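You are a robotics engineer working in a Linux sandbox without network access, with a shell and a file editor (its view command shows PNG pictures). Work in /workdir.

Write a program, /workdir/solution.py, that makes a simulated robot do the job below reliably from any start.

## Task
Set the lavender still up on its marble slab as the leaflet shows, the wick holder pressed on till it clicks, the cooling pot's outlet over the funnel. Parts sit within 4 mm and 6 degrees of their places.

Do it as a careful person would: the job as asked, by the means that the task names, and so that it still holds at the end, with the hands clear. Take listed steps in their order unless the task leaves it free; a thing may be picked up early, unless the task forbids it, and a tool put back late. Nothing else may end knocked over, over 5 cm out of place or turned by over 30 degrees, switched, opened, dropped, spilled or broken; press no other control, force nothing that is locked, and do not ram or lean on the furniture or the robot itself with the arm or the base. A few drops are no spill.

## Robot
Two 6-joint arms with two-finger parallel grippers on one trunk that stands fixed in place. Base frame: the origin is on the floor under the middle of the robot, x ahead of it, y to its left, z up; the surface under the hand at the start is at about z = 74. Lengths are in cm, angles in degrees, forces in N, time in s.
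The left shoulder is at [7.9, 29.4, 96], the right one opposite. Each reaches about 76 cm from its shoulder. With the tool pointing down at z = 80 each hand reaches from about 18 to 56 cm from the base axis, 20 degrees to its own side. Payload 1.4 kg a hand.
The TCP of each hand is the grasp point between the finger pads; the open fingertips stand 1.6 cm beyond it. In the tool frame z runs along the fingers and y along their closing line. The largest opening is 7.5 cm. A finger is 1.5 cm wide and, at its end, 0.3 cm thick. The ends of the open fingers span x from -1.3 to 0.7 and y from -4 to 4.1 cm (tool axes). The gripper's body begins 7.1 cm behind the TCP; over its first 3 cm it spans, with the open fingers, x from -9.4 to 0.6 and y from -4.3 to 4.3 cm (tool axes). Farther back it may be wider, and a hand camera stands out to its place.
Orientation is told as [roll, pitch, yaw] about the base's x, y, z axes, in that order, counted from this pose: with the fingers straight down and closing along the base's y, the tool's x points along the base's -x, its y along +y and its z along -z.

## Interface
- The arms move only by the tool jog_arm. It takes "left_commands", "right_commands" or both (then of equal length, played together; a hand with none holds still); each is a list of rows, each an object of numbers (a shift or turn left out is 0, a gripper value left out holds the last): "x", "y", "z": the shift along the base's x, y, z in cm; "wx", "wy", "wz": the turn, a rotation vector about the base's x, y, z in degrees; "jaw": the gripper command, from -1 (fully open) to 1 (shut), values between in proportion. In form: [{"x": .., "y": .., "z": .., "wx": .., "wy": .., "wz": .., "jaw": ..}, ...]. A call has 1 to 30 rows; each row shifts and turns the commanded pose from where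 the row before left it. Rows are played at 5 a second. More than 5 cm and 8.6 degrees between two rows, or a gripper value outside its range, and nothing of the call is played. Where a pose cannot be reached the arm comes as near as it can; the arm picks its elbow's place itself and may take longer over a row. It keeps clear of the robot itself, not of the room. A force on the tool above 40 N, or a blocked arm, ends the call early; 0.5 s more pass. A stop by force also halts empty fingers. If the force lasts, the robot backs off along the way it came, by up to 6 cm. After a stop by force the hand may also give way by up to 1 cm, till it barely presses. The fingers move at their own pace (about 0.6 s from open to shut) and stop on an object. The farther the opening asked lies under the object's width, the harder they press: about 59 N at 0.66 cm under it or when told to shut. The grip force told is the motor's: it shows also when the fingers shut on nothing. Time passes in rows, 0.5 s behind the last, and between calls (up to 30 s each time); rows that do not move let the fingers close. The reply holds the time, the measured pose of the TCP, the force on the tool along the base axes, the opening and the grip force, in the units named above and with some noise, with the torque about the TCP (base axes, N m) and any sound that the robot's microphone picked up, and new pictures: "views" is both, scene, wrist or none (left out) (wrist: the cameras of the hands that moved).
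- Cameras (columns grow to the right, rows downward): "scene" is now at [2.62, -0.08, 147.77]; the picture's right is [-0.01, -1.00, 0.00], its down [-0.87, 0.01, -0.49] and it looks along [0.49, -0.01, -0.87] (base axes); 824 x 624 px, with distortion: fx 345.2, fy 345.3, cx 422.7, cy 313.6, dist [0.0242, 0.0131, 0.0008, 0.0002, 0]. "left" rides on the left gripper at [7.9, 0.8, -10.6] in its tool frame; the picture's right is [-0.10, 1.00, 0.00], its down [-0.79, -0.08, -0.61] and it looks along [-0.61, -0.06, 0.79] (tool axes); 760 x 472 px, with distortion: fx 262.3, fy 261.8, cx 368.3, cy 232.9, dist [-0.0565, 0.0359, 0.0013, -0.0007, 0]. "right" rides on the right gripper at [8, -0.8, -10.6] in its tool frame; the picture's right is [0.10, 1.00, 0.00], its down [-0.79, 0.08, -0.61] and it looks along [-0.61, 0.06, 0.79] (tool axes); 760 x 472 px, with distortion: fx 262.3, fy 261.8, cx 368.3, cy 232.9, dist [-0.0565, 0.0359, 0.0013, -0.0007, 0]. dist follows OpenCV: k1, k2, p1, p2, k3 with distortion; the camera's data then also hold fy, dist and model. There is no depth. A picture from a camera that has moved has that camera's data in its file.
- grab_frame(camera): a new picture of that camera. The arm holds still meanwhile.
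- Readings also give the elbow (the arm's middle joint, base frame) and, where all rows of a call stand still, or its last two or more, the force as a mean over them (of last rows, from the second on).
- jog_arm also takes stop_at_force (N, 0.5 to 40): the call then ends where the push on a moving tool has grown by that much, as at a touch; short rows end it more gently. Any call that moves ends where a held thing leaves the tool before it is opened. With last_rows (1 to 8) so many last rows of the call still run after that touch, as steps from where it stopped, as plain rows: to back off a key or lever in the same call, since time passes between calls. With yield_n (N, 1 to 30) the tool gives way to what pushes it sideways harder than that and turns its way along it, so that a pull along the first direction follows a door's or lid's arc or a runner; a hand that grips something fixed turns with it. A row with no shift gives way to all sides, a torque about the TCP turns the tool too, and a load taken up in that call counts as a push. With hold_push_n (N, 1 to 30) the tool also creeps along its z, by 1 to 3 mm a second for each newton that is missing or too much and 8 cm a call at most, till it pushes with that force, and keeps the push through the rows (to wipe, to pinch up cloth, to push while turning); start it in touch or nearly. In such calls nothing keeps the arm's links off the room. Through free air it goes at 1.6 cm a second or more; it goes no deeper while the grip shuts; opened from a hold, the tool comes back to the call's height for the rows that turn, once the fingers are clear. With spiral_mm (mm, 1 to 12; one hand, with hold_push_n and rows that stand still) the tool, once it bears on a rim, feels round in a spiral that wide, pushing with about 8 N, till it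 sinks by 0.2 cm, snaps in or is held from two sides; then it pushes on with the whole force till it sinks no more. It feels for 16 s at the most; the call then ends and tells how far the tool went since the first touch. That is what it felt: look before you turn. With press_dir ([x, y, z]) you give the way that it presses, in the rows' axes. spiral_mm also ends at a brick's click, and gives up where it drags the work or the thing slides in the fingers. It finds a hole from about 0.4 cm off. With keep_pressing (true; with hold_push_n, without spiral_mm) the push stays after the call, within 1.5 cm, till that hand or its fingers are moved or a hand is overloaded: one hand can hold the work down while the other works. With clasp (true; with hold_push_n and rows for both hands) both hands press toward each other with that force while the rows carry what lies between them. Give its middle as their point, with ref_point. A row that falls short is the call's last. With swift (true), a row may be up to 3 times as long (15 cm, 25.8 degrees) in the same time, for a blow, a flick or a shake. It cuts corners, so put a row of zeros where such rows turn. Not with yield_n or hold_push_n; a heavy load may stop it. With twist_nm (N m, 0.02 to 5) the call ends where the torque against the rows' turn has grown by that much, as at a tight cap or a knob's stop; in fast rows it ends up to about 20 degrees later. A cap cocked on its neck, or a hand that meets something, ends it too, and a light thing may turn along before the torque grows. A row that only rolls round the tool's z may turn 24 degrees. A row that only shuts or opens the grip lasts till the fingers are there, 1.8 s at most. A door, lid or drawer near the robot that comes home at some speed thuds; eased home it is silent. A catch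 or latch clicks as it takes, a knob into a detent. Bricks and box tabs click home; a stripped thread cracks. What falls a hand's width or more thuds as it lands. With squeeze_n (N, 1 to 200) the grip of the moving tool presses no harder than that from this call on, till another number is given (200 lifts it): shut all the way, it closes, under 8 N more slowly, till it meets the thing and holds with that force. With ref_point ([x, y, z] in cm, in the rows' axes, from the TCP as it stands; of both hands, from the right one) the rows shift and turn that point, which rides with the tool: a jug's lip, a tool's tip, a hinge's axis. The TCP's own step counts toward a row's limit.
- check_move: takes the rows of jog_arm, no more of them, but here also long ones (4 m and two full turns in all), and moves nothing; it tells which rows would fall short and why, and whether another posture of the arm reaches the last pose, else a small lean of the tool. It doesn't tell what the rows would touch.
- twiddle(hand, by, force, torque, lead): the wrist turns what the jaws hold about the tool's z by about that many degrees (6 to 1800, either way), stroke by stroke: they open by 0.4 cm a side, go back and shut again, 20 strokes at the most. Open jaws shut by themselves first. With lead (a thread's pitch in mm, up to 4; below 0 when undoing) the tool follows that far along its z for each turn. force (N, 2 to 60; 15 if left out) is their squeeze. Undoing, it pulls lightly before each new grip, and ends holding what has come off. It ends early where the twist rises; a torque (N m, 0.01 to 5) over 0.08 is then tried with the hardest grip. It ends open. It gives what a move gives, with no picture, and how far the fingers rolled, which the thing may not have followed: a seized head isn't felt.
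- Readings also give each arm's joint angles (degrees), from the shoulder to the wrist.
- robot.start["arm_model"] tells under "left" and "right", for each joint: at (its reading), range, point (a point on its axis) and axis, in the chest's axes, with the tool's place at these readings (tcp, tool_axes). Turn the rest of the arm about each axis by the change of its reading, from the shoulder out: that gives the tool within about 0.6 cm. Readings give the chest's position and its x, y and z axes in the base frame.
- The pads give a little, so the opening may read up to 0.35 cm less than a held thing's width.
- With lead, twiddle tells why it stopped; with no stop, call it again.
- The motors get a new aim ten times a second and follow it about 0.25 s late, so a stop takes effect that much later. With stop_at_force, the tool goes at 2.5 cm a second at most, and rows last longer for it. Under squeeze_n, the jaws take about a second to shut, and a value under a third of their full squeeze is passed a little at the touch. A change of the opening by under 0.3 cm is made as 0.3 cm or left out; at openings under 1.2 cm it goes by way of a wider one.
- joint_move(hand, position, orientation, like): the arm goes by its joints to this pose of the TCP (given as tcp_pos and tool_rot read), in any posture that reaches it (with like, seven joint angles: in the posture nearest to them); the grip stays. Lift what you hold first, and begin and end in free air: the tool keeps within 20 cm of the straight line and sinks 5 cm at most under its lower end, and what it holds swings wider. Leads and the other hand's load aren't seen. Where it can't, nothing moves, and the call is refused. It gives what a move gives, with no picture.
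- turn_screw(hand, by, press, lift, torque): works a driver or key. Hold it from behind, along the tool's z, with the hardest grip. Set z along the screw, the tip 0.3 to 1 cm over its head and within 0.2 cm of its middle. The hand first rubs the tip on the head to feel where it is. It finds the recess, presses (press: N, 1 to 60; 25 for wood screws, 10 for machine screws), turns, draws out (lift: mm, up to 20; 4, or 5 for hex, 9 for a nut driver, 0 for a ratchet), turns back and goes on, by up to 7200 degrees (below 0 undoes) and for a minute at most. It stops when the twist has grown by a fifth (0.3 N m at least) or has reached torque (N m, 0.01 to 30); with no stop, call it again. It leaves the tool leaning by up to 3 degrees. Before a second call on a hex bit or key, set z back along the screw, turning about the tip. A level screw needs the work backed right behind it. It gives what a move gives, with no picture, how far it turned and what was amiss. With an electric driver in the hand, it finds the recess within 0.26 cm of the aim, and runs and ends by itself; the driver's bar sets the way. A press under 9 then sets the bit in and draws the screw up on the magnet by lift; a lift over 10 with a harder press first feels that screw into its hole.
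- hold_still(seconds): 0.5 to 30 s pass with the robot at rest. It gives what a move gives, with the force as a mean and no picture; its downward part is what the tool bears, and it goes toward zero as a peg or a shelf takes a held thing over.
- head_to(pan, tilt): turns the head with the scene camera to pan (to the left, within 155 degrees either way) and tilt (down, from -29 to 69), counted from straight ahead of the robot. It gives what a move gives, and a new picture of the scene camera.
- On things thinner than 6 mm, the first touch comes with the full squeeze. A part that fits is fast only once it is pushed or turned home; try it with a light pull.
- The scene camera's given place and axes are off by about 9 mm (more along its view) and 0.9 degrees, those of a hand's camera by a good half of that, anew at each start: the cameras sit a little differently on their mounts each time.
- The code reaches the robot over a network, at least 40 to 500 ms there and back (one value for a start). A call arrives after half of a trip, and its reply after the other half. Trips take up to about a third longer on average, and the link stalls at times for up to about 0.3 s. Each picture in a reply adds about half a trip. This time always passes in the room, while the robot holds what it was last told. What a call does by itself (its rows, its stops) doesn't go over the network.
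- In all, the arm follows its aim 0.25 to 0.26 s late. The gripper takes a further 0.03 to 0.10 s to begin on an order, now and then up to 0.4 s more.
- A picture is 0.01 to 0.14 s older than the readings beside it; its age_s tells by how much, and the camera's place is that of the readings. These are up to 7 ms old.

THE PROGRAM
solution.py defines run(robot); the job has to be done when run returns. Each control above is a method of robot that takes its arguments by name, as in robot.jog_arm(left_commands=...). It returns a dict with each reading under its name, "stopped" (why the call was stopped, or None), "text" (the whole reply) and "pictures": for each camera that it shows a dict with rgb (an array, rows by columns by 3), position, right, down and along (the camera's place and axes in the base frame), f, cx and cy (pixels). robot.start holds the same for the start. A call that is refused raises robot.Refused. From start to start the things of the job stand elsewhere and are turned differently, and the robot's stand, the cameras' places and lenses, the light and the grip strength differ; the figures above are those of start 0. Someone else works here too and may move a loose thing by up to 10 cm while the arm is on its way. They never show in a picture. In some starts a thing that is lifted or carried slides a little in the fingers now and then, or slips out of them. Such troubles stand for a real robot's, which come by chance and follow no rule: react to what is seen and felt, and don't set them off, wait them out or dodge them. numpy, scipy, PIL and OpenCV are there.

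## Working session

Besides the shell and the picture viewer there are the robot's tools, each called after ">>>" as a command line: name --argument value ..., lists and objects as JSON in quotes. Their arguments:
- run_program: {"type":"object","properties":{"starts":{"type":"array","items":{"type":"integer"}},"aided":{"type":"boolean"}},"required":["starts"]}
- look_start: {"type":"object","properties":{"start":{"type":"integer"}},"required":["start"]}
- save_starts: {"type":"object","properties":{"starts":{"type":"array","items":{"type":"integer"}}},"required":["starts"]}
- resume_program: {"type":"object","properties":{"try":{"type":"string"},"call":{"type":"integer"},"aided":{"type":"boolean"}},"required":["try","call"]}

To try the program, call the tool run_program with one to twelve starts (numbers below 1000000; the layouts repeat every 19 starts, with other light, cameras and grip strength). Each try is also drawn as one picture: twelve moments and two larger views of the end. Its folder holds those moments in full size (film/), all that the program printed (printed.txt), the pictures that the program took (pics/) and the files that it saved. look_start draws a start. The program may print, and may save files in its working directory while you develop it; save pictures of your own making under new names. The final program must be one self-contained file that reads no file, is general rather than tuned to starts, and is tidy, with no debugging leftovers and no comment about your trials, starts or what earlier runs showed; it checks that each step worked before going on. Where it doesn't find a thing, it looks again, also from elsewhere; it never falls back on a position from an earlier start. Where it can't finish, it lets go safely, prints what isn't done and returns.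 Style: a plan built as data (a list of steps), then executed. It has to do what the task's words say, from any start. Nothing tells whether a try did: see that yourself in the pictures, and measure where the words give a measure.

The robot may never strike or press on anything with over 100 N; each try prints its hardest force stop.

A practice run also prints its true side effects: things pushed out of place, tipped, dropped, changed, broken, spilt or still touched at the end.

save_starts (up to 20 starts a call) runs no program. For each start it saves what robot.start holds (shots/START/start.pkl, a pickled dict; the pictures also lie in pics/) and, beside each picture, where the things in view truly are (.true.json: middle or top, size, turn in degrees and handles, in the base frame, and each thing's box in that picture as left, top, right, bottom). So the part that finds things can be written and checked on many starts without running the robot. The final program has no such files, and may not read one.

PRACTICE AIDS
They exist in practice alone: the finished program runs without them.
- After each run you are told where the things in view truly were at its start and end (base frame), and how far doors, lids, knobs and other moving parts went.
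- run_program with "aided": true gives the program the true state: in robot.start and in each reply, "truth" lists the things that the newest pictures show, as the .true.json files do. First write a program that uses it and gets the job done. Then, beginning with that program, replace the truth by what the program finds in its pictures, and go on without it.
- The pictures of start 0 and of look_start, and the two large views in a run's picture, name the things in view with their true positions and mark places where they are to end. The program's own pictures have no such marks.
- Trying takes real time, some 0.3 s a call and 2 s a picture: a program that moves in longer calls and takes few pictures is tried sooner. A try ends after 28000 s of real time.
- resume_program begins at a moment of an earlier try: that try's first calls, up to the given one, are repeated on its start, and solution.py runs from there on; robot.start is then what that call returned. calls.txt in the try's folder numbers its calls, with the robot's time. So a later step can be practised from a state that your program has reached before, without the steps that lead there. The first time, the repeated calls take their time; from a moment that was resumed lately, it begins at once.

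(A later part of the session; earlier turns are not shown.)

View /workdir/pics/a.png

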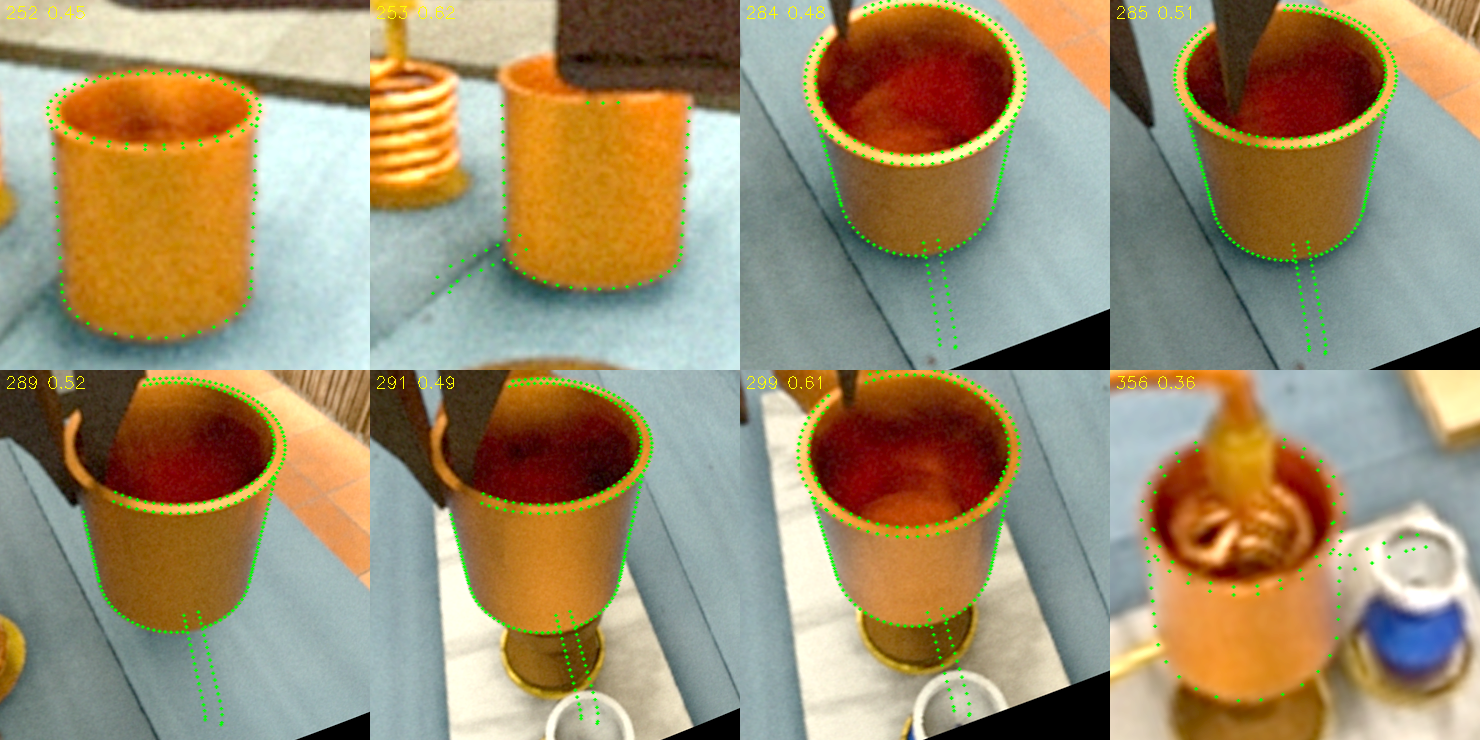

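```bash
cd /workdir/dev; wc -l src/*.py; cat src/10_geometry.py src/20_arm.py src/30_kit.py
```

```text
   305 src/10_geometry.py
   122 src/20_arm.py
   195 src/30_kit.py
   243 src/40_sight.py
    96 src/42_fit.py
   131 src/45_find.py
    82 src/47_fallen.py
   126 src/50_belief.py
   136 src/55_scene.py
   177 src/60_control.py
   105 src/70_plan.py
   188 src/72_grips.py
   417 src/80_job.py
  2323 total
"""Sets the lavender still up on its marble slab, step by step as the leaflet shows.

The head camera finds the parts by colour and outline. The hand cameras then fit the edges of
the parts' shapes; a Kalman filter turns these fits into the poses of the parts and into the
errors of the arms and cameras. Every part is gripped, carried along a checked route, lined up
with its seat by sight, set down and looked at again before the next one is begun.

Lengths are in cm. Poses are 4 x 4 matrices, joint angles are in degrees.
"""
from collections import Counter
from contextlib import suppress
from copy import deepcopy
from dataclasses import dataclass, replace
from functools import cache, cached_property
from itertools import chain, islice, product

import cv2
import numpy as np
from numpy.lib.stride_tricks import sliding_window_view
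from scipy.linalg import block_diag
from scipy.ndimage import gaussian_filter1d, map_coordinates
from scipy.optimize import linear_sum_assignment
from scipy.sparse.csgraph import dijkstra
from scipy.spatial.transform import Rotation

TABLE = 74.0
UP = np.array([0.0, 0.0, 1.0])
LEVEL = np.array([1.0, 1.0, 0.0])


class Trouble(Exception):
    """An action did not work; the step may be tried again."""


# ------------------------------------------------------------------------------ rigid motions

def norm(v):
    return np.sqrt(np.sum(np.square(v), axis=-1))


def unit(v):
    return v / (norm(v)[..., None] + 1e-12)


def skew(v):
    return np.array([[0, -v[2], v[1]], [v[2], 0, -v[0]], [-v[1], v[0], 0]], float)


def rotation(vector):
    return cv2.Rodrigues(np.asarray(vector, float))[0]


def rotation_vector(matrix):
    return Rotation.from_matrix(matrix).as_rotvec()


def pose(at=(0, 0, 0), axes=np.eye(3)):
    at = np.asarray(at, float)
    result = np.zeros(np.broadcast_shapes(at.shape[:-1], axes.shape[:-2]) + (4, 4))
    result[..., :3, :3], result[..., :3, 3], result[..., 3, 3] = axes, at, 1
    return result


def about(axis, degrees):
    """Rotation matrices about one axis, for one angle or many."""
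    angle, k = np.radians(degrees)[..., None, None], skew(axis)
    return np.eye(3) + np.sin(angle) * k + (1 - np.cos(angle)) * (k @ k)


def standing(at, yaw=0.0):
    return pose(at, about(UP, yaw))


def raised(frames, height):
    result = frames + np.zeros(np.shape(height) + (4, 4))
    result[..., 2, 3] += height
    return result


def apply(frame, points):
    return points @ np.swapaxes(frame[..., :3, :3], -1, -2) + frame[..., None, :3, 3]


def local(frame, points):
    return (points - frame[:3, 3]) @ frame[:3, :3]


def nudged(frame, motion):
    """The frame shifted by motion[:3] and turned by motion[3:] about its own origin."""
    return pose(frame[:3, 3] + motion[:3], rotation(motion[3:]) @ frame[:3, :3])


def motion_between(start, end):
    return np.r_[end[:3, 3] - start[:3, 3], rotation_vector(end[:3, :3] @ start[:3, :3].T)]


def carried(lever):
    """Maps the small motion of a point of a rigid body to that of a point a lever further."""
    result = np.eye(6)
    result[:3, 3:] = -skew(lever)
    return result


def spreads(shift, turn):
    """A covariance from deviations in cm and degrees, each given for all three axes or for each."""
    return np.diag(np.r_[np.broadcast_to(shift, 3), np.radians(np.broadcast_to(turn, 3))] ** 2)


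def heading(vector):
    return np.degrees(np.arctan2(vector[..., 1], vector[..., 0]))


def lean(frame):
    return np.degrees(np.arccos(np.clip(frame[..., 2, 2], -1, 1)))


def is_fallen(frame):
    return lean(frame) > 10


def wrapped(angle, period=360.0):
    return (angle + period / 2) % period - period / 2


# ------------------------------------------------------------------------------------- shapes

AT_FOOT = 0.3
GRAZING = 0.7


class Lathe:
    """A body of revolution. Its profile runs anticlockwise through (r, z) or (r, z, weight).

    The weight tells how well the crease at that corner shows in pictures; unless it is given,
    only sharp corners show. Outlines always show, but shadows blur them at the foot.
    """
    CELL, BORDER = 0.1, 11.0

    def __init__(self, paint, profile, frame=np.eye(4), clarity=1.0):
        self.paint, self.frame, self.clarity = paint, frame, clarity
        self.rz = np.array([corner[:2] for corner in profile], float)
        self.run = np.diff(self.rz, axis=0)
        self.normal = unit(self.run[:, ::-1] * [1, -1])
        around = np.vstack([self.normal[-1], self.normal, self.normal[0]])
        sharp = np.sum(around[:-1] * around[1:], axis=1) < 0.5
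        self.crease = np.array([c[2] if len(c) > 2 else s for c, s in zip(profile, sharp)], float)
        self.floor = self.rz[:, 1].min() - self.BORDER
        self.field = None

    def edges(self, eye, gap):
        """Points, directions and weights of the creases and outlines that face the eye."""
        reach, azimuth = np.hypot(eye[0], eye[1]), np.arctan2(eye[1], eye[0])
        level = np.sum(self.normal * (self.rz[:-1] - [0, eye[2]]), axis=1)
        rows = [np.zeros((0, 7))]
        for i, (r, z) in enumerate(self.rz[:-1]):
            if r > 0 and self.crease[i] >= 0:
                count = max(12, int(2 * np.pi * r / gap))
                a = (np.arange(count) + 0.5) * 2 * np.pi / count
                before, after = (self.normal[j, 0] * reach * np.cos(a) > level[j] for j in (i - 1, i))
                weight = ((before ^ after) + (before & after) * self.crease[i]) * (1 if z else AT_FOOT)
                cos, sin = np.cos(a + azimuth), np.sin(a + azimuth)
                rows.append(np.c_[r * cos, r * sin, z + 0 * a, -sin, cos, 0 * a, weight])
            if abs(level[i]) < self.normal[i, 0] * reach:
                count = max(1, round(norm(self.run[i]) / gap))
                rs, zs = (self.rz[i] + (np.arange(count)[:, None] + 0.5) / count * self.run[i]).T
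                dr, dz = unit(self.run[i])
                for a in azimuth + np.array([1, -1]) * np.arccos(level[i] / (self.normal[i, 0] * reach)):
                    tail = np.tile([dr * np.cos(a), dr * np.sin(a), dz, GRAZING], (count, 1))
                    rows.append(np.c_[rs * np.cos(a), rs * np.sin(a), zs, tail])
        return np.vstack(rows)

    def hides(self, points, eye):
        ray, length = unit(eye - points), norm(eye - points)[:, None]
        rise = np.where(abs(self.run[:, 1]) < 1e-4, 1e-4, self.run[:, 1])
        slope = self.run[:, 0] / rise
        r0, r1 = self.rz[:-1, 0] + slope * (points[:, 2:] - self.rz[:-1, 1]), slope * ray[:, 2:]
        a = np.sum(ray[:, :2] ** 2, axis=1)[:, None] - r1 * r1 + 1e-12
        b = np.sum(points[:, :2] * ray[:, :2], axis=1)[:, None] - r0 * r1
        square = b * b - a * (np.sum(points[:, :2] ** 2, axis=1)[:, None] - r0 * r0)
        hit = np.zeros(len(points), bool)
        for sign in (1, -1):
            t = (sign * np.sqrt(np.maximum(square, 0)) - b) / a
            share = (points[:, 2:] + t * ray[:, 2:] - self.rz[:-1, 1]) / rise
            hit |= ((square > 1e-7) & (t > 0.06) & (t < length) & (share >= 0) & (share <= 1)).any(1)
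        return hit

    def distance(self, points):
        if self.field is None:
            corners = (self.rz - [0, self.floor]) / self.CELL
            inside = np.zeros(np.ceil(corners.max(0) + self.BORDER / self.CELL).astype(int)[::-1], np.uint8)
            cv2.fillPoly(inside, [np.round(corners * 16).astype(np.int32)], 1, shift=4)
            self.field = self.CELL * (cv2.distanceTransform(1 - inside, cv2.DIST_L2, 0)
                                      - cv2.distanceTransform(inside, cv2.DIST_L2, 0))
        cells = np.array([points[:, 2] - self.floor, norm(points[:, :2])]) / self.CELL
        return map_coordinates(self.field, cells, order=1, mode="nearest")

    def skin(self, gap):
        """Points spread over the surface."""
        rows = []
        for corner, run in zip(self.rz, self.run):
            count = int(norm(run) / gap) + 1
            for r, z in corner + (np.arange(count)[:, None] + 0.5) / count * run:
                a = np.linspace(0, 2 * np.pi, int(2 * np.pi * r / gap) + 3, endpoint=False) + 7 * z
                rows.append(np.c_[r * np.cos(a), r * np.sin(a), z + 0 * a])
        return np.vstack(rows)


def rod(paint, start, end, radius, clarity=1.0):
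    run = np.subtract(end, start, dtype=float)
    axis = np.cross(UP, run)
    frame = pose(start, rotation(unit(axis + [1e-9, 0, 0]) * np.arctan2(norm(axis), run[2])))
    return Lathe(paint, [(0, 0), (radius, 0, -1), (radius, norm(run), -1), (0, norm(run))], frame, clarity)


def tube(paint, bends, radius, clarity=1.0):
    return [rod(paint, (a[0], 0, a[1]), (b[0], 0, b[1]), radius, clarity) for a, b in zip(bends, bends[1:])]


def ring(paint, inner, outer, low, high, x=0.0, crease=1.0, clarity=1.0):
    corners = [(inner, low), (outer, low), (outer, high), (inner, high), (inner, low)]
    return Lathe(paint, [(r, z, crease) for r, z in corners], pose((x, 0, 0)), clarity)


class Block:
    """A box between two corners."""

    def __init__(self, paint, low, high, frame=np.eye(4), crease=1.0, clarity=1.0):
        self.paint, self.frame, self.crease, self.clarity = paint, frame, crease, clarity
        self.low, self.high = np.array(low, float), np.array(high, float)

    def edges(self, eye, gap):
        rows = []
        faces = ((self.low, eye < self.low), (self.high, eye > self.high))
        for axis, (first, first_shows), (second, second_shows) in product(range(3), faces, faces):
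            start, direction = self.low.copy(), np.eye(3)[axis]
            start[axis - 1], start[axis - 2] = first[axis - 1], second[axis - 2]
            length = (self.high - self.low)[axis]
            count = int(length / gap) + 1
            points = start + (np.arange(count)[:, None] + 0.5) / count * length * direction
            weight = (0, 1, self.crease)[int(first_shows[axis - 1]) + int(second_shows[axis - 2])]
            rows.append(np.c_[points, np.tile(np.r_[direction, weight * (1 if start[2] else AT_FOOT)], (count, 1))])
        return np.vstack(rows)

    def hides(self, points, eye):
        ray = eye - points + 1e-9
        a, b = (self.low + 0.02 - points) / ray, (self.high - 0.02 - points) / ray
        enter, leave = np.minimum(a, b).max(1), np.maximum(a, b).min(1)
        return (enter < leave) & (leave > 0) & (enter < 1)

    def distance(self, points):
        beyond = np.maximum(self.low - points, points - self.high)
        return norm(np.maximum(beyond, 0)) + np.minimum(beyond.max(1), 0)

    def skin(self, gap):
        ticks = [np.linspace(a, b, int((b - a) / gap) + 2) for a, b in zip(self.low, self.high)]
        points = np.array(list(product(*ticks)))
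        return points[self.distance(points) > -1e-6]


class Part:
    """A rigid thing made of shapes, with the ways in which it may be gripped.

    Its origin lies under its upright axis. Turning it about that axis by `period` degrees
    changes nothing; 0 stands for a round part. It is found by its `paint` around the point
    `mark`, and it goes into its seat by its `feet`. Its `tip` is the point that shows its yaw.
    Its `weight` is in N. On its side it `lies` at a tilt, spun either way about its own axis.
    The more `gloss` it has, the less its size in a picture tells about its distance.
    """

    def __init__(self, paint, shapes, grips=(), weight=0.0, period=0, feet=((0, 0, 0),), mark=None, tip=None,
                 lies=(90, 0), gloss=1.0, spare_grips=()):
        self.paint, self.shapes, self.grips, self.weight, self.period = paint, shapes, grips, weight, period
        self.feet, self.tip, self.gloss = np.array(feet, float), tip, gloss
        self.fallen_grips = [form for grip in (*grips, *spare_grips) for form in grip.anyhow()]
        self.lying = sorted({(lies[0], side * lies[1]) for side in (1, -1)})
        self.skin = np.vstack([apply(shape.frame, shape.skin(1.5)) for shape in shapes])
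        self.height = self.skin[:, 2].max()
        self.middle = (self.skin.min(0) + self.skin.max(0)) / 2
        self.radius = norm(self.skin - self.middle).max()
        self.mark = self.middle if mark is None else np.array(mark, float)

    @cache
    def resting(self, tilt=0, spin=0):
        """Its pose on a level top at the origin, with its mark right above that."""
        axes = about((0, 1, 0), tilt) @ about(UP, spin)
        lowest = min(apply(pose(axes=axes) @ shape.frame, shape.skin(0.15))[:, 2].min() for shape in self.shapes) if tilt else 0
        return pose(np.r_[-(axes @ self.mark)[:2], -lowest], axes)

    def edges(self, eye, gap):
        rows = []
        for shape in self.shapes:
            found = shape.edges(local(shape.frame, eye), gap)
            rows.append(np.c_[apply(shape.frame, found[:, :3]), found[:, 3:6] @ shape.frame[:3, :3].T,
                              found[:, 6] * shape.clarity])
        rows = np.vstack(rows)
        rows = rows[rows[:, 6] > 0.01]
        return rows[~self.hides(rows[:, :3], eye)]

    def hides(self, points, eye):
        return np.any([s.hides(local(s.frame, points), local(s.frame, eye)) for s in self.shapes], axis=0)

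    def distance(self, points):
        return np.min([s.distance(local(s.frame, points)) for s in self.shapes], axis=0)


# ---------------------------------------------------------------------------------- arm model

SIDES = {"left": 1, "right": -1}
JOINT_LOW = np.array([-143, -83, 25, -84, 8, -113])
JOINT_HIGH = np.array([168, 113, 165, 84, 172, 113])
STRAIGHT_AHEAD = np.array([0, 0, 90, 0, 90, 0])
POINTING_DOWN = np.diag([-1.0, 1.0, -1.0])
WIDEST = 7.5
PAD = np.array([-0.2, 0, 0.9])
FINGERTIP = np.array([(0.7, 0, 1.85), (-0.55, 0, 1.85)])
MOUNTS = {"left": pose((7.95, 0.78, -10.59), rotation((-0.4964, -0.5471, 1.6018))),
          "right": pose((7.97, -0.76, -10.58), rotation((-0.5333, -0.4837, 1.4157)))}
# One finger's outline as its camera sees it: x, y outward from the pad, z in the tool frame.
FINGER = np.array([(-4.8, 0.02, -4.2), (-1.6, 0, 0.47), (-0.52, 0, 1.58), (0.48, 0, 1.56),
                   (0.57, 0.21, 1.49), (0.6, 0.68, -1.24), (0.58, 1.89, -4.07)])


def aim(azimuth, pitch):
    """Tool axes with a level closing line, leaning by pitch from straight down toward azimuth."""
    return about(UP, azimuth) @ about((0, -1, 0), pitch) @ POINTING_DOWN


def drawn_back(tools, distance, axial):
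    """Tool poses drawn back along the fingers, or else straight up."""
    return tools @ pose(-np.multiply.outer(distance, UP)) if axial else raised(tools, distance)


def finger_spheres():
    rows = []
    for z in (1.65, 1.05, 0.3, -0.5, -1.4, -2.4, -3.5, -4.7, -6.0):
        radius = np.interp(z, (-6.0, -4.1, -1.3, 1.5), (1.5, 1.05, 0.42, 0.17))
< truncated lines 352-364 >
... = self.base + [(0, 0, 0), (2, 0, 0), (2, 0, 26.4), (26.5, 0, 32.4), (33.9, 0, 32.4), (33.9, 0, 32.4)]
        self.axes = np.array([(0, 0, -side), (0, 1, 0), (0, 1, 0), (0, 1, 0), (0, 0, side), (-side, 0, 0)], float)
        self.tip = pose(self.base + (50.53, 0, 28), np.array([[0, 0, 1], [0, 1, 0], [-1, 0, 0.0]]))
        self.limbs = [(1, [(2, 0, z, 5) for z in (8, 14, 20)] + [(2, 0, 26.4, 6.5)]),
                      (2, [(x, 0, 32.4, 4.2) for x in (4, 9, 14, 18, 22, 26.5)]),
                      (3, [(33.9, 0, 39.4, 4.7), (30, 0, 36, 3)]),
                      (4, [(33.9, 0, 32.4, 4.0)])]
        camera = apply(MOUNTS[hand], np.array(list(product((-0.5, 0.5), (-0.5, 0.5), (-1.55, -0.55)))))
        stalk = np.linspace(camera.mean(0), (-2, 0, -13.5), 8)[1:]
        body = [(x, y, -8.4, 1.9) for x in (-1, -4.4, -7.8) for y in (-2.9, 0, 2.9)]
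        self.hand = np.array(body + [(-4.4, 0, -11, 3.4), (-4.4, 0, -13.8, 3.4)]
                             + [(*point, 0.62) for point in np.vstack([camera, stalk])])
        self.finger = finger_spheres()
        self.limb_count = sum(len(rows) for _, rows in self.limbs)

    def frames(self, joints):
        """How each link has moved from the straight-ahead posture."""
        result, frame = [], np.eye(4)
        for pivot, axis, angle in zip(self.pivots, self.axes, np.moveaxis(joints - STRAIGHT_AHEAD, -1, 0)):
            turn = about(axis, angle)
            frame = frame @ pose(pivot - turn @ pivot, turn)
            result.append(frame)
        return result

    def tool(self, joints):
        return self.frames(joints)[-1] @ self.tip

    def jacobian(self, joints, point):
        """The motion of a point that rides with the tool, for each degree of each joint."""
        frames = np.array(self.frames(joints))
        axes = np.einsum("jab,jb->ja", frames[:, :3, :3], self.axes)
        pivots = apply(frames, self.pivots[:, None])[:, 0]
        return np.radians(np.c_[np.cross(axes, point - pivots), axes].T)

    def weight_moments(self, joints):
        """The torque of the arm's own weight on each joint, in N m."""
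        frames = self.frames(joints)
        links = ((1, (2, 0, 13), 14), (2, (14, 0, 30), 10), (3, (32, 0, 35), 4.5), (4, (34, 0, 32), 4), (5, (42, 0, 31.5), 7))
        return sum(-weight / 100 * np.degrees(self.jacobian(joints, apply(frames[k], self.base + at)[0])[2])
                   * (np.arange(6) <= k) for k, at, weight in links)

    def solve(self, tools):
        """The joint angles for tool poses; NaN where they are out of reach."""
        x, z = tools[..., :3, 0], tools[..., :3, 2]
        wrist = tools[..., :3, 3] - 16.63 * z - 4.4 * x - self.base
        azimuth = heading(wrist)
        axes = about(UP, -azimuth) @ tools[..., :3, :3]
        swing = np.degrees(np.arcsin(np.clip(axes[..., 1, 2], -1, 1)))
        dip = np.arctan2(-axes[..., 2, 2], axes[..., 0, 2])
        rest = about(UP, -swing) @ about((0, 1, 0), -np.degrees(dip)) @ axes
        roll = np.degrees(np.arctan2(rest[..., 1, 0], -rest[..., 2, 0]))
        out, up = norm(wrist[..., :2]) - 2 - 7.4 * np.cos(dip), wrist[..., 2] + 7.4 * np.sin(dip)
        upper, lower = 26.4, np.hypot(24.5, 6)
        cosine = (out ** 2 + up ** 2 - upper ** 2 - lower ** 2) / (2 * upper * lower)
        bend = np.arccos(np.where(abs(cosine) <= 1, cosine, np.nan))
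        shoulder = np.degrees(np.arctan2(out, up) - np.arctan2(lower * np.sin(bend), upper + lower * np.cos(bend)))
        elbow = np.degrees(bend + np.arctan2(6, 24.5))
        return np.stack([-self.side * azimuth, shoulder, elbow, np.degrees(dip) - shoulder - elbow + 90,
                         90 + self.side * swing, -self.side * roll], axis=-1)

    def spheres(self, joints, opening, load=np.zeros((0, 3))):
        """Centres and radii: first the fingers, then a load given in the tool frame, hand, arm."""
        frames = self.frames(joints)
        finger = self.finger + [0, opening / 2, 0, 0]
        riding = np.vstack([finger, finger * [1, -1, 1, 1], np.c_[load, np.zeros(len(load))], self.hand])
        groups = [(frames[-1] @ self.tip, riding)]
        groups += [(frames[link], np.array(rows) + np.r_[self.base, 0]) for link, rows in self.limbs]
        return (np.concatenate([apply(frame, rows[:, :3]) for frame, rows in groups], axis=-2),
                np.concatenate([rows[:, 3] for _, rows in groups]))


def joint_room(joints):
    """Degrees left to the nearest joint limit; negative where a pose is out of reach."""
    return np.nan_to_num(np.minimum(joints - JOINT_LOW, JOINT_HIGH - joints).min(-1), nan=-1)


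LINKAGES = {hand: Linkage(hand) for hand in SIDES}




# ------------------------------------------------------------------------------------ the kit

AZIMUTHS = np.arange(0, 360, 5.0)
PITCHES = np.r_[-180:16:15, 25, 35, 42, 47, 50, 52, 54, 55, 56, 58, 59.5, 61, 65, 70, 75:180:15]


@dataclass(frozen=True)
class Grip:
    """A grip across an upright band: its width, and how far down the fingertips reach.

    A pinch on a wall lies `beside` the part's axis by the wall's radius. A `meagre` grip
    catches only the top of the band with the pads' ends; it serves where no other can be reached.
    The fingers lean against the band's axis within the range of `pitches`, pass it by their `bite`
    at most, and open by some `play` more than the width. A band that is not upright has an
    `origin`: x and z in the part's frame, and the tilt of its axis.
    """
    width: float
    tips: float
    beside: float = 0.0
    squeeze: float = 60.0
    pitches: tuple = (-30, 75)
    meagre: bool = False
    bite: float = 2.0
    play: float = 2.0
    origin: tuple = (0, 0, 0)

    @property
    def opening(self):
        return min(self.width + self.play, WIDEST)

    @cached_property
    def tools(self):
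        """Tool poses in the part's frame, a row for each pitch and a column for each azimuth."""
        axes = aim(*np.meshgrid(AZIMUTHS, PITCHES[PITCHES == PITCHES.clip(*self.pitches)]))
        pad = PAD + (0, 0, 0.35 * self.meagre)
        height = self.tips + np.maximum((axes[..., 2, :] @ (pad - FINGERTIP).T).max(-1), 1.7 - pad[2])
        inward = unit(axes[..., 2] * LEVEL)
        excess = np.maximum((inward[..., None, :] @ axes @ (FINGERTIP - pad).T).max(-1) - self.bite, 0)
        band = pose((self.origin[0], 0, self.origin[1]), about((0, 1, 0), self.origin[2]))
        return band @ pose(height[..., None] * UP - excess * inward + axes @ ((0, self.beside, 0) - pad), axes)

    def anyhow(self):
        """The forms of this grip that serve for a part that does not stand."""
        if self.beside:
            return [replace(self, pitches=(-50, 50))]
        around = replace(self, pitches=(-180, 180), play=1.4)
        return [around] * (not self.meagre) + [replace(around, meagre=True, bite=0.45)]


def wall_grips(width, tips, radius):
    return [Grip(width, tips, side * radius, pitches=(-30, 50)) for side in (1, -1)]


KIT = {
    "slab": Part("white", [
        Block("white", (-15.49, -6.78, 0), (15.49, 6.78, 1.33), crease=0.6),
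        ring("brass", 2.42, 3.58, 1.33, 2, x=-9.3, crease=0.6, clarity=2),
        ring("brass", 3.0, 3.21, 1.33, 2, x=4.21, crease=0.6, clarity=2),
        ring("brass", 2.32, 2.5, 1.33, 2, x=11.44, crease=0.6, clarity=2),
    ], period=360),
    "burner": Part("brass", [
        Lathe("brass", [(0, 0), (2.03, 0), (2.2, 0.18), (2.2, 2.07, 1), (1.76, 2.4), (0.6, 2.4, 0.5),
                        (0.6, 3.08), (0.48, 3.2, 0.4), (0, 3.2)]),
    ], [Grip(4.4, 1.0), Grip(4.4, 1.3, meagre=True)], weight=0.7),
    "wick holder": Part("grey", [
        Lathe("steel", [(0, 0), (1.05, 0), (1.05, 1.3), (0, 1.3)]),
        ring("grey", 0, 1.05, 1.28, 1.3, clarity=0),
        Lathe("white", [(0, 1.3), (0.33, 1.3, 0.3), (0.33, 1.9), (0, 1.9)]),
    ], [Grip(2.1, 0.2), Grip(2.1, 0.55, meagre=True)], weight=0.1),
    "trivet": Part("black", [
        *(ring("black", 3.85, 4.25, low, low + 0.97, crease=0.15) for low in (0, 4.83)),
        *(Block("black", (3.88, -0.68, 0.97), (4.17, 0.68, 4.83), standing((0, 0, 0), yaw), crease=0)
          for yaw in (45, 135, 225, 315)),
    ], wall_grips(0.5, 4.1, 4.03), weight=1.5, period=90),
    "boiler": Part("copper", [
        Lathe("copper", [(0, 0), (3.6, 0), (3.6, 0.72, 0), (4.45, 0.72, 0), (4.94, 1.98), (4.94, 3.13),
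                         (4.21, 4.59), (2.9, 5.58, 1), (2.9, 7.4), (2.65, 7.4, 1), (2.56, 7.1),
                         (2.56, 0.7, 0), (0, 0.7)]),
    ], [Grip(5.85, 5.8)], weight=2.3, lies=(115, 0)),
    "column": Part("copper", [
        Lathe("copper", [(1.87, 0, 0), (2.31, 0), (2.31, 1.2, 0), (2.88, 1.2), (2.88, 5.72), (2.64, 5.72, 1),
                         (2.56, 5.4), (2.56, 1.45, 0), (1.87, 1.45, 0), (1.87, 0, 0)]),
    ], [Grip(5.8, 3.4)], weight=0.7),
    "sieve": Part("purple", [
        Lathe("steel", [(0, 0), (2.4, 0), (2.4, 2.8), (0.3, 2.8, 0), (0.3, 4.6, 0), (0.65, 4.6), (0.65, 6), (0, 6)]),
        ring("purple", 0.4, 2.1, 2.8, 2.9, clarity=0),
    ], [Grip(1.3, 4.4)], weight=0.4),
    "dome": Part("copper", [
        Lathe("copper", [(0, 0), (2.3, 0), (2.3, 1, 0), (2.88, 1, 0), (3.39, 1.84), (3.39, 2.79),
                         (2.53, 3.91), (1.14, 4.98, 1), (1.14, 6.6), (0.83, 6.6, 0.3), (0.69, 6.4, 1),
                         (0.69, 5, 0), (0, 5)]),
    ], [Grip(2.32, 5.1)], weight=1.0, lies=(121, 0)),
    "flask": Part("blue", [
        Lathe("blue", [(0, 0), (1.9, 0), (2.1, 0.24), (2.1, 2.37, 0.7), (0.91, 3.46, 0.3), (0.93, 5), (0.7, 5, 0.5),
                       (0.59, 4.83), (0.59, 3, 0), (0, 3)]),
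    ], [Grip(2.0, 3.55, squeeze=22)], weight=0.5, gloss=3),
    "funnel": Part("white", [
        Lathe("white", [(0, 0), (0.4, 0), (0.54, 0.22), (0.54, 0.9), (1.8, 2.1, 1), (1.8, 2.92),
                        (1.48, 2.92), (1.48, 2.13, 0.5), (0.15, 1.1), (0, 1.1)]),
    ], [Grip(3.6, 1.4, squeeze=22), Grip(3.6, 2.0, squeeze=22, meagre=True)], weight=0.1, lies=(56, 0)),
    "pedestal": Part("walnut", [
        Lathe("walnut", [(0, 0), (2.66, 0), (2.79, 0.18), (2.79, 0.93, 0.7), (1.57, 2.16, 0.3), (1.57, 4.39),
                         (2.79, 5.59, 1), (2.79, 7), (2.23, 7, 0.3), (2.07, 6.8, 0.7), (2.07, 6.41, 0.5), (0, 6.41)]),
    ], [Grip(5.6, 5.1)], weight=0.95),
    "pot": Part("copper", [
        Lathe("copper", [(0, 0), (1.9, 0), (1.9, 0.6, 0), (3.42, 0.6), (3.42, 7.2), (3.53, 7.53), (3.2, 7.53, 1),
                         (3.13, 7.2), (3.13, 0.9, 0), (0, 0.9)]),
        *tube("brass", [(3.3, 1.96), (6.9, 1.74), (7.2, 1.45), (7.2, 1)], 0.28, clarity=2.5),
    ], wall_grips(0.45, 5.4, 3.27), spare_grips=[Grip(6.84, 4.2)], weight=1.3, period=360, mark=(0, 0, 3.8), tip=(6, 0, 2.2), lies=(89, 64)),
    "coil": Part("copper", [
        Lathe("brass", [(0, 0), (3, 0), (3, 0.28, 0.5), (0, 0.28)]),
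        ring("copper", 1.6, 2.45, 0.28, 6.2, clarity=0),
        rod("brass", (0, 0, 6.2), (0, 0, 8.42), 0.48),
        Lathe("brass", [(0, 8.42), (1.14, 8.42), (1.14, 10.5), (0.83, 10.5, 0.3), (0.69, 10.3, 1),
                        (0.69, 9, 0), (0, 9)]),
    ], [Grip(2.3, 8.35)], spare_grips=[Grip(0.96, 6.5)], weight=1.1, lies=(96, 0)),
    "pipe": Part("copper", [
        Lathe("brass", [(0, 4.7), (0.45, 4.7), (0.57, 4.9), (0.57, 5.88, 0), (1.03, 5.88, 0.3), (1.03, 6.26),
                        (0.77, 6.26, 0), (0.77, 9.48), (0.48, 9.48, 0.5), (0.48, 8.2, 0), (0, 8.2)]),
        Lathe("brass", [(0, 0), (0.45, 0), (0.57, 0.2), (0.57, 1.18, 0), (1.03, 1.18, 0.3), (1.03, 1.7), (0, 1.7)],
              pose((13.52, 0, 0))),
        *tube("copper", [(0.3, 7.16), (4.54, 7.87), (10.32, 6.19), (13.08, 4.68), (13.54, 3.8), (13.52, 1.7)], 0.55),
    ], [Grip(1.6, 6.7), Grip(1.6, 7.95)], spare_grips=[Grip(1.1, -0.9, origin=(7.4, 7.04, 106))], weight=1.0, period=360, feet=[(0, 0, 4.7), (13.52, 0, 0)], tip=(14.2, 0, 3),
        lies=(98, 86), mark=(6.75, 0, 7.2)),
    "thermometer": Part("white", [
        Lathe("steel", [(0, 0), (0.16, 0), (0.27, 0.2), (0.27, 1.2, 0), (1.49, 1.2), (1.48, 2.3), (0, 2.3)]),
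        ring("white", 0, 1.4, 2.29, 2.31, clarity=0),
    ], [Grip(3.05, 0.7, squeeze=22), *(Grip(3.05, tips, squeeze=22, meagre=True) for tips in (1.45, 1.8))], weight=0.25, lies=(42, 0)),
    "pipe rest": Part("wood", [
        Block("wood", (-2.25, -7.02, 0), (15.78, 2.0, 1.76), crease=0.5),
        Lathe("wood", [(0, 1.76), (1.27, 1.76, 0), (1.27, 6.48), (0, 6.48)]),
    ], period=360, mark=(6.75, -2.5, 1.76)),
    "leaflet": Part("white", [
        Block("white", (-21, 0, 0.1), (21, 0.3, 30.6), pose(axes=about((1, 0, 0), -29.0))),
        Block("card", (-17, 10, 0), (17, 19.3, 14), clarity=0),
    ], period=360, mark=(0, 3, 5)),
}


@dataclass(frozen=True)
class Step:
    """Puts a part on its seat, a point in the frame of what it stands on, `depth` deep in it.

    On its way down it has to come `over` things of that height. A part with a second foot
    has that `also` in another part. `turn` is its yaw against the slab, the pipe rest or, on
    the bare table, the robot. The play in a wide seat is used to keep the stack `plumb` over
    that point of the slab. A `snug` part binds in its seat as long as it is held; it is let go
    as soon as its foot is in, and slides home. On the bare table a part may also `lie`.
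    """
    part: str
    onto: str
    seat: tuple
    depth: float
    over: float = 0.0
    clicks: bool = False
    also: str = ""
    turn: float = 0.0
    plumb: tuple = ()
    snug: bool = False
    lie: tuple = ()

    @property
    def approach(self):
        """The height above the seat from which the part goes straight down."""
        return max(self.depth, self.over) + 2.0

    @property
    def entered(self):
        """The height above the seat under which the part is surely in, and may be let go."""
        if not self.onto:
            return 0.8
        return self.depth - 0.08 if self.snug else np.clip(0.45 * self.depth, 0.3, 0.6)


FIRE_RING, COOLER_RING, FLASK_RING = (-9.3, 0, 1.36), (4.21, 0, 1.36), (11.44, 0, 1.36)
PLAN = [
    Step("burner", "slab", FIRE_RING, 0.64),
    Step("wick holder", "burner", (0, 0, 2.4), 0.8, clicks=True),
    Step("trivet", "slab", FIRE_RING, 0.64, over=4.3),
    Step("boiler", "trivet", (0, 0, 5.06), 0.74, plumb=FIRE_RING),
    Step("column", "boiler", (0, 0, 6.17), 1.2, plumb=FIRE_RING),
    Step("sieve", "column", (0, 0, 1.48), 4.25),
    Step("dome", "column", (0, 0, 4.72), 1.0, over=2.8, plumb=FIRE_RING),
    Step("flask", "slab", FLASK_RING, 0.64),
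    Step("funnel", "flask", (0, 0, 3.82), 1.18, snug=True),
    Step("pedestal", "slab", COOLER_RING, 0.64),
    Step("pot", "pedestal", (0, 0, 6.41), 0.6, plumb=COOLER_RING),
    Step("coil", "pot", (0, 0, 0.92), 6.6, plumb=COOLER_RING),
    Step("pipe", "dome", (0, 0, 0.7), 1.2, also="coil"),
    Step("thermometer", "pipe", (0, 0, 8.33), 1.15),
]
PIPE_AT_REST = Step("pipe", "pipe rest", (0, 0, 0.6), 1.2)
PIPE_TURNS = (0, 20, -40, 40, -60, 60, -90, 90, 120, -120)
```

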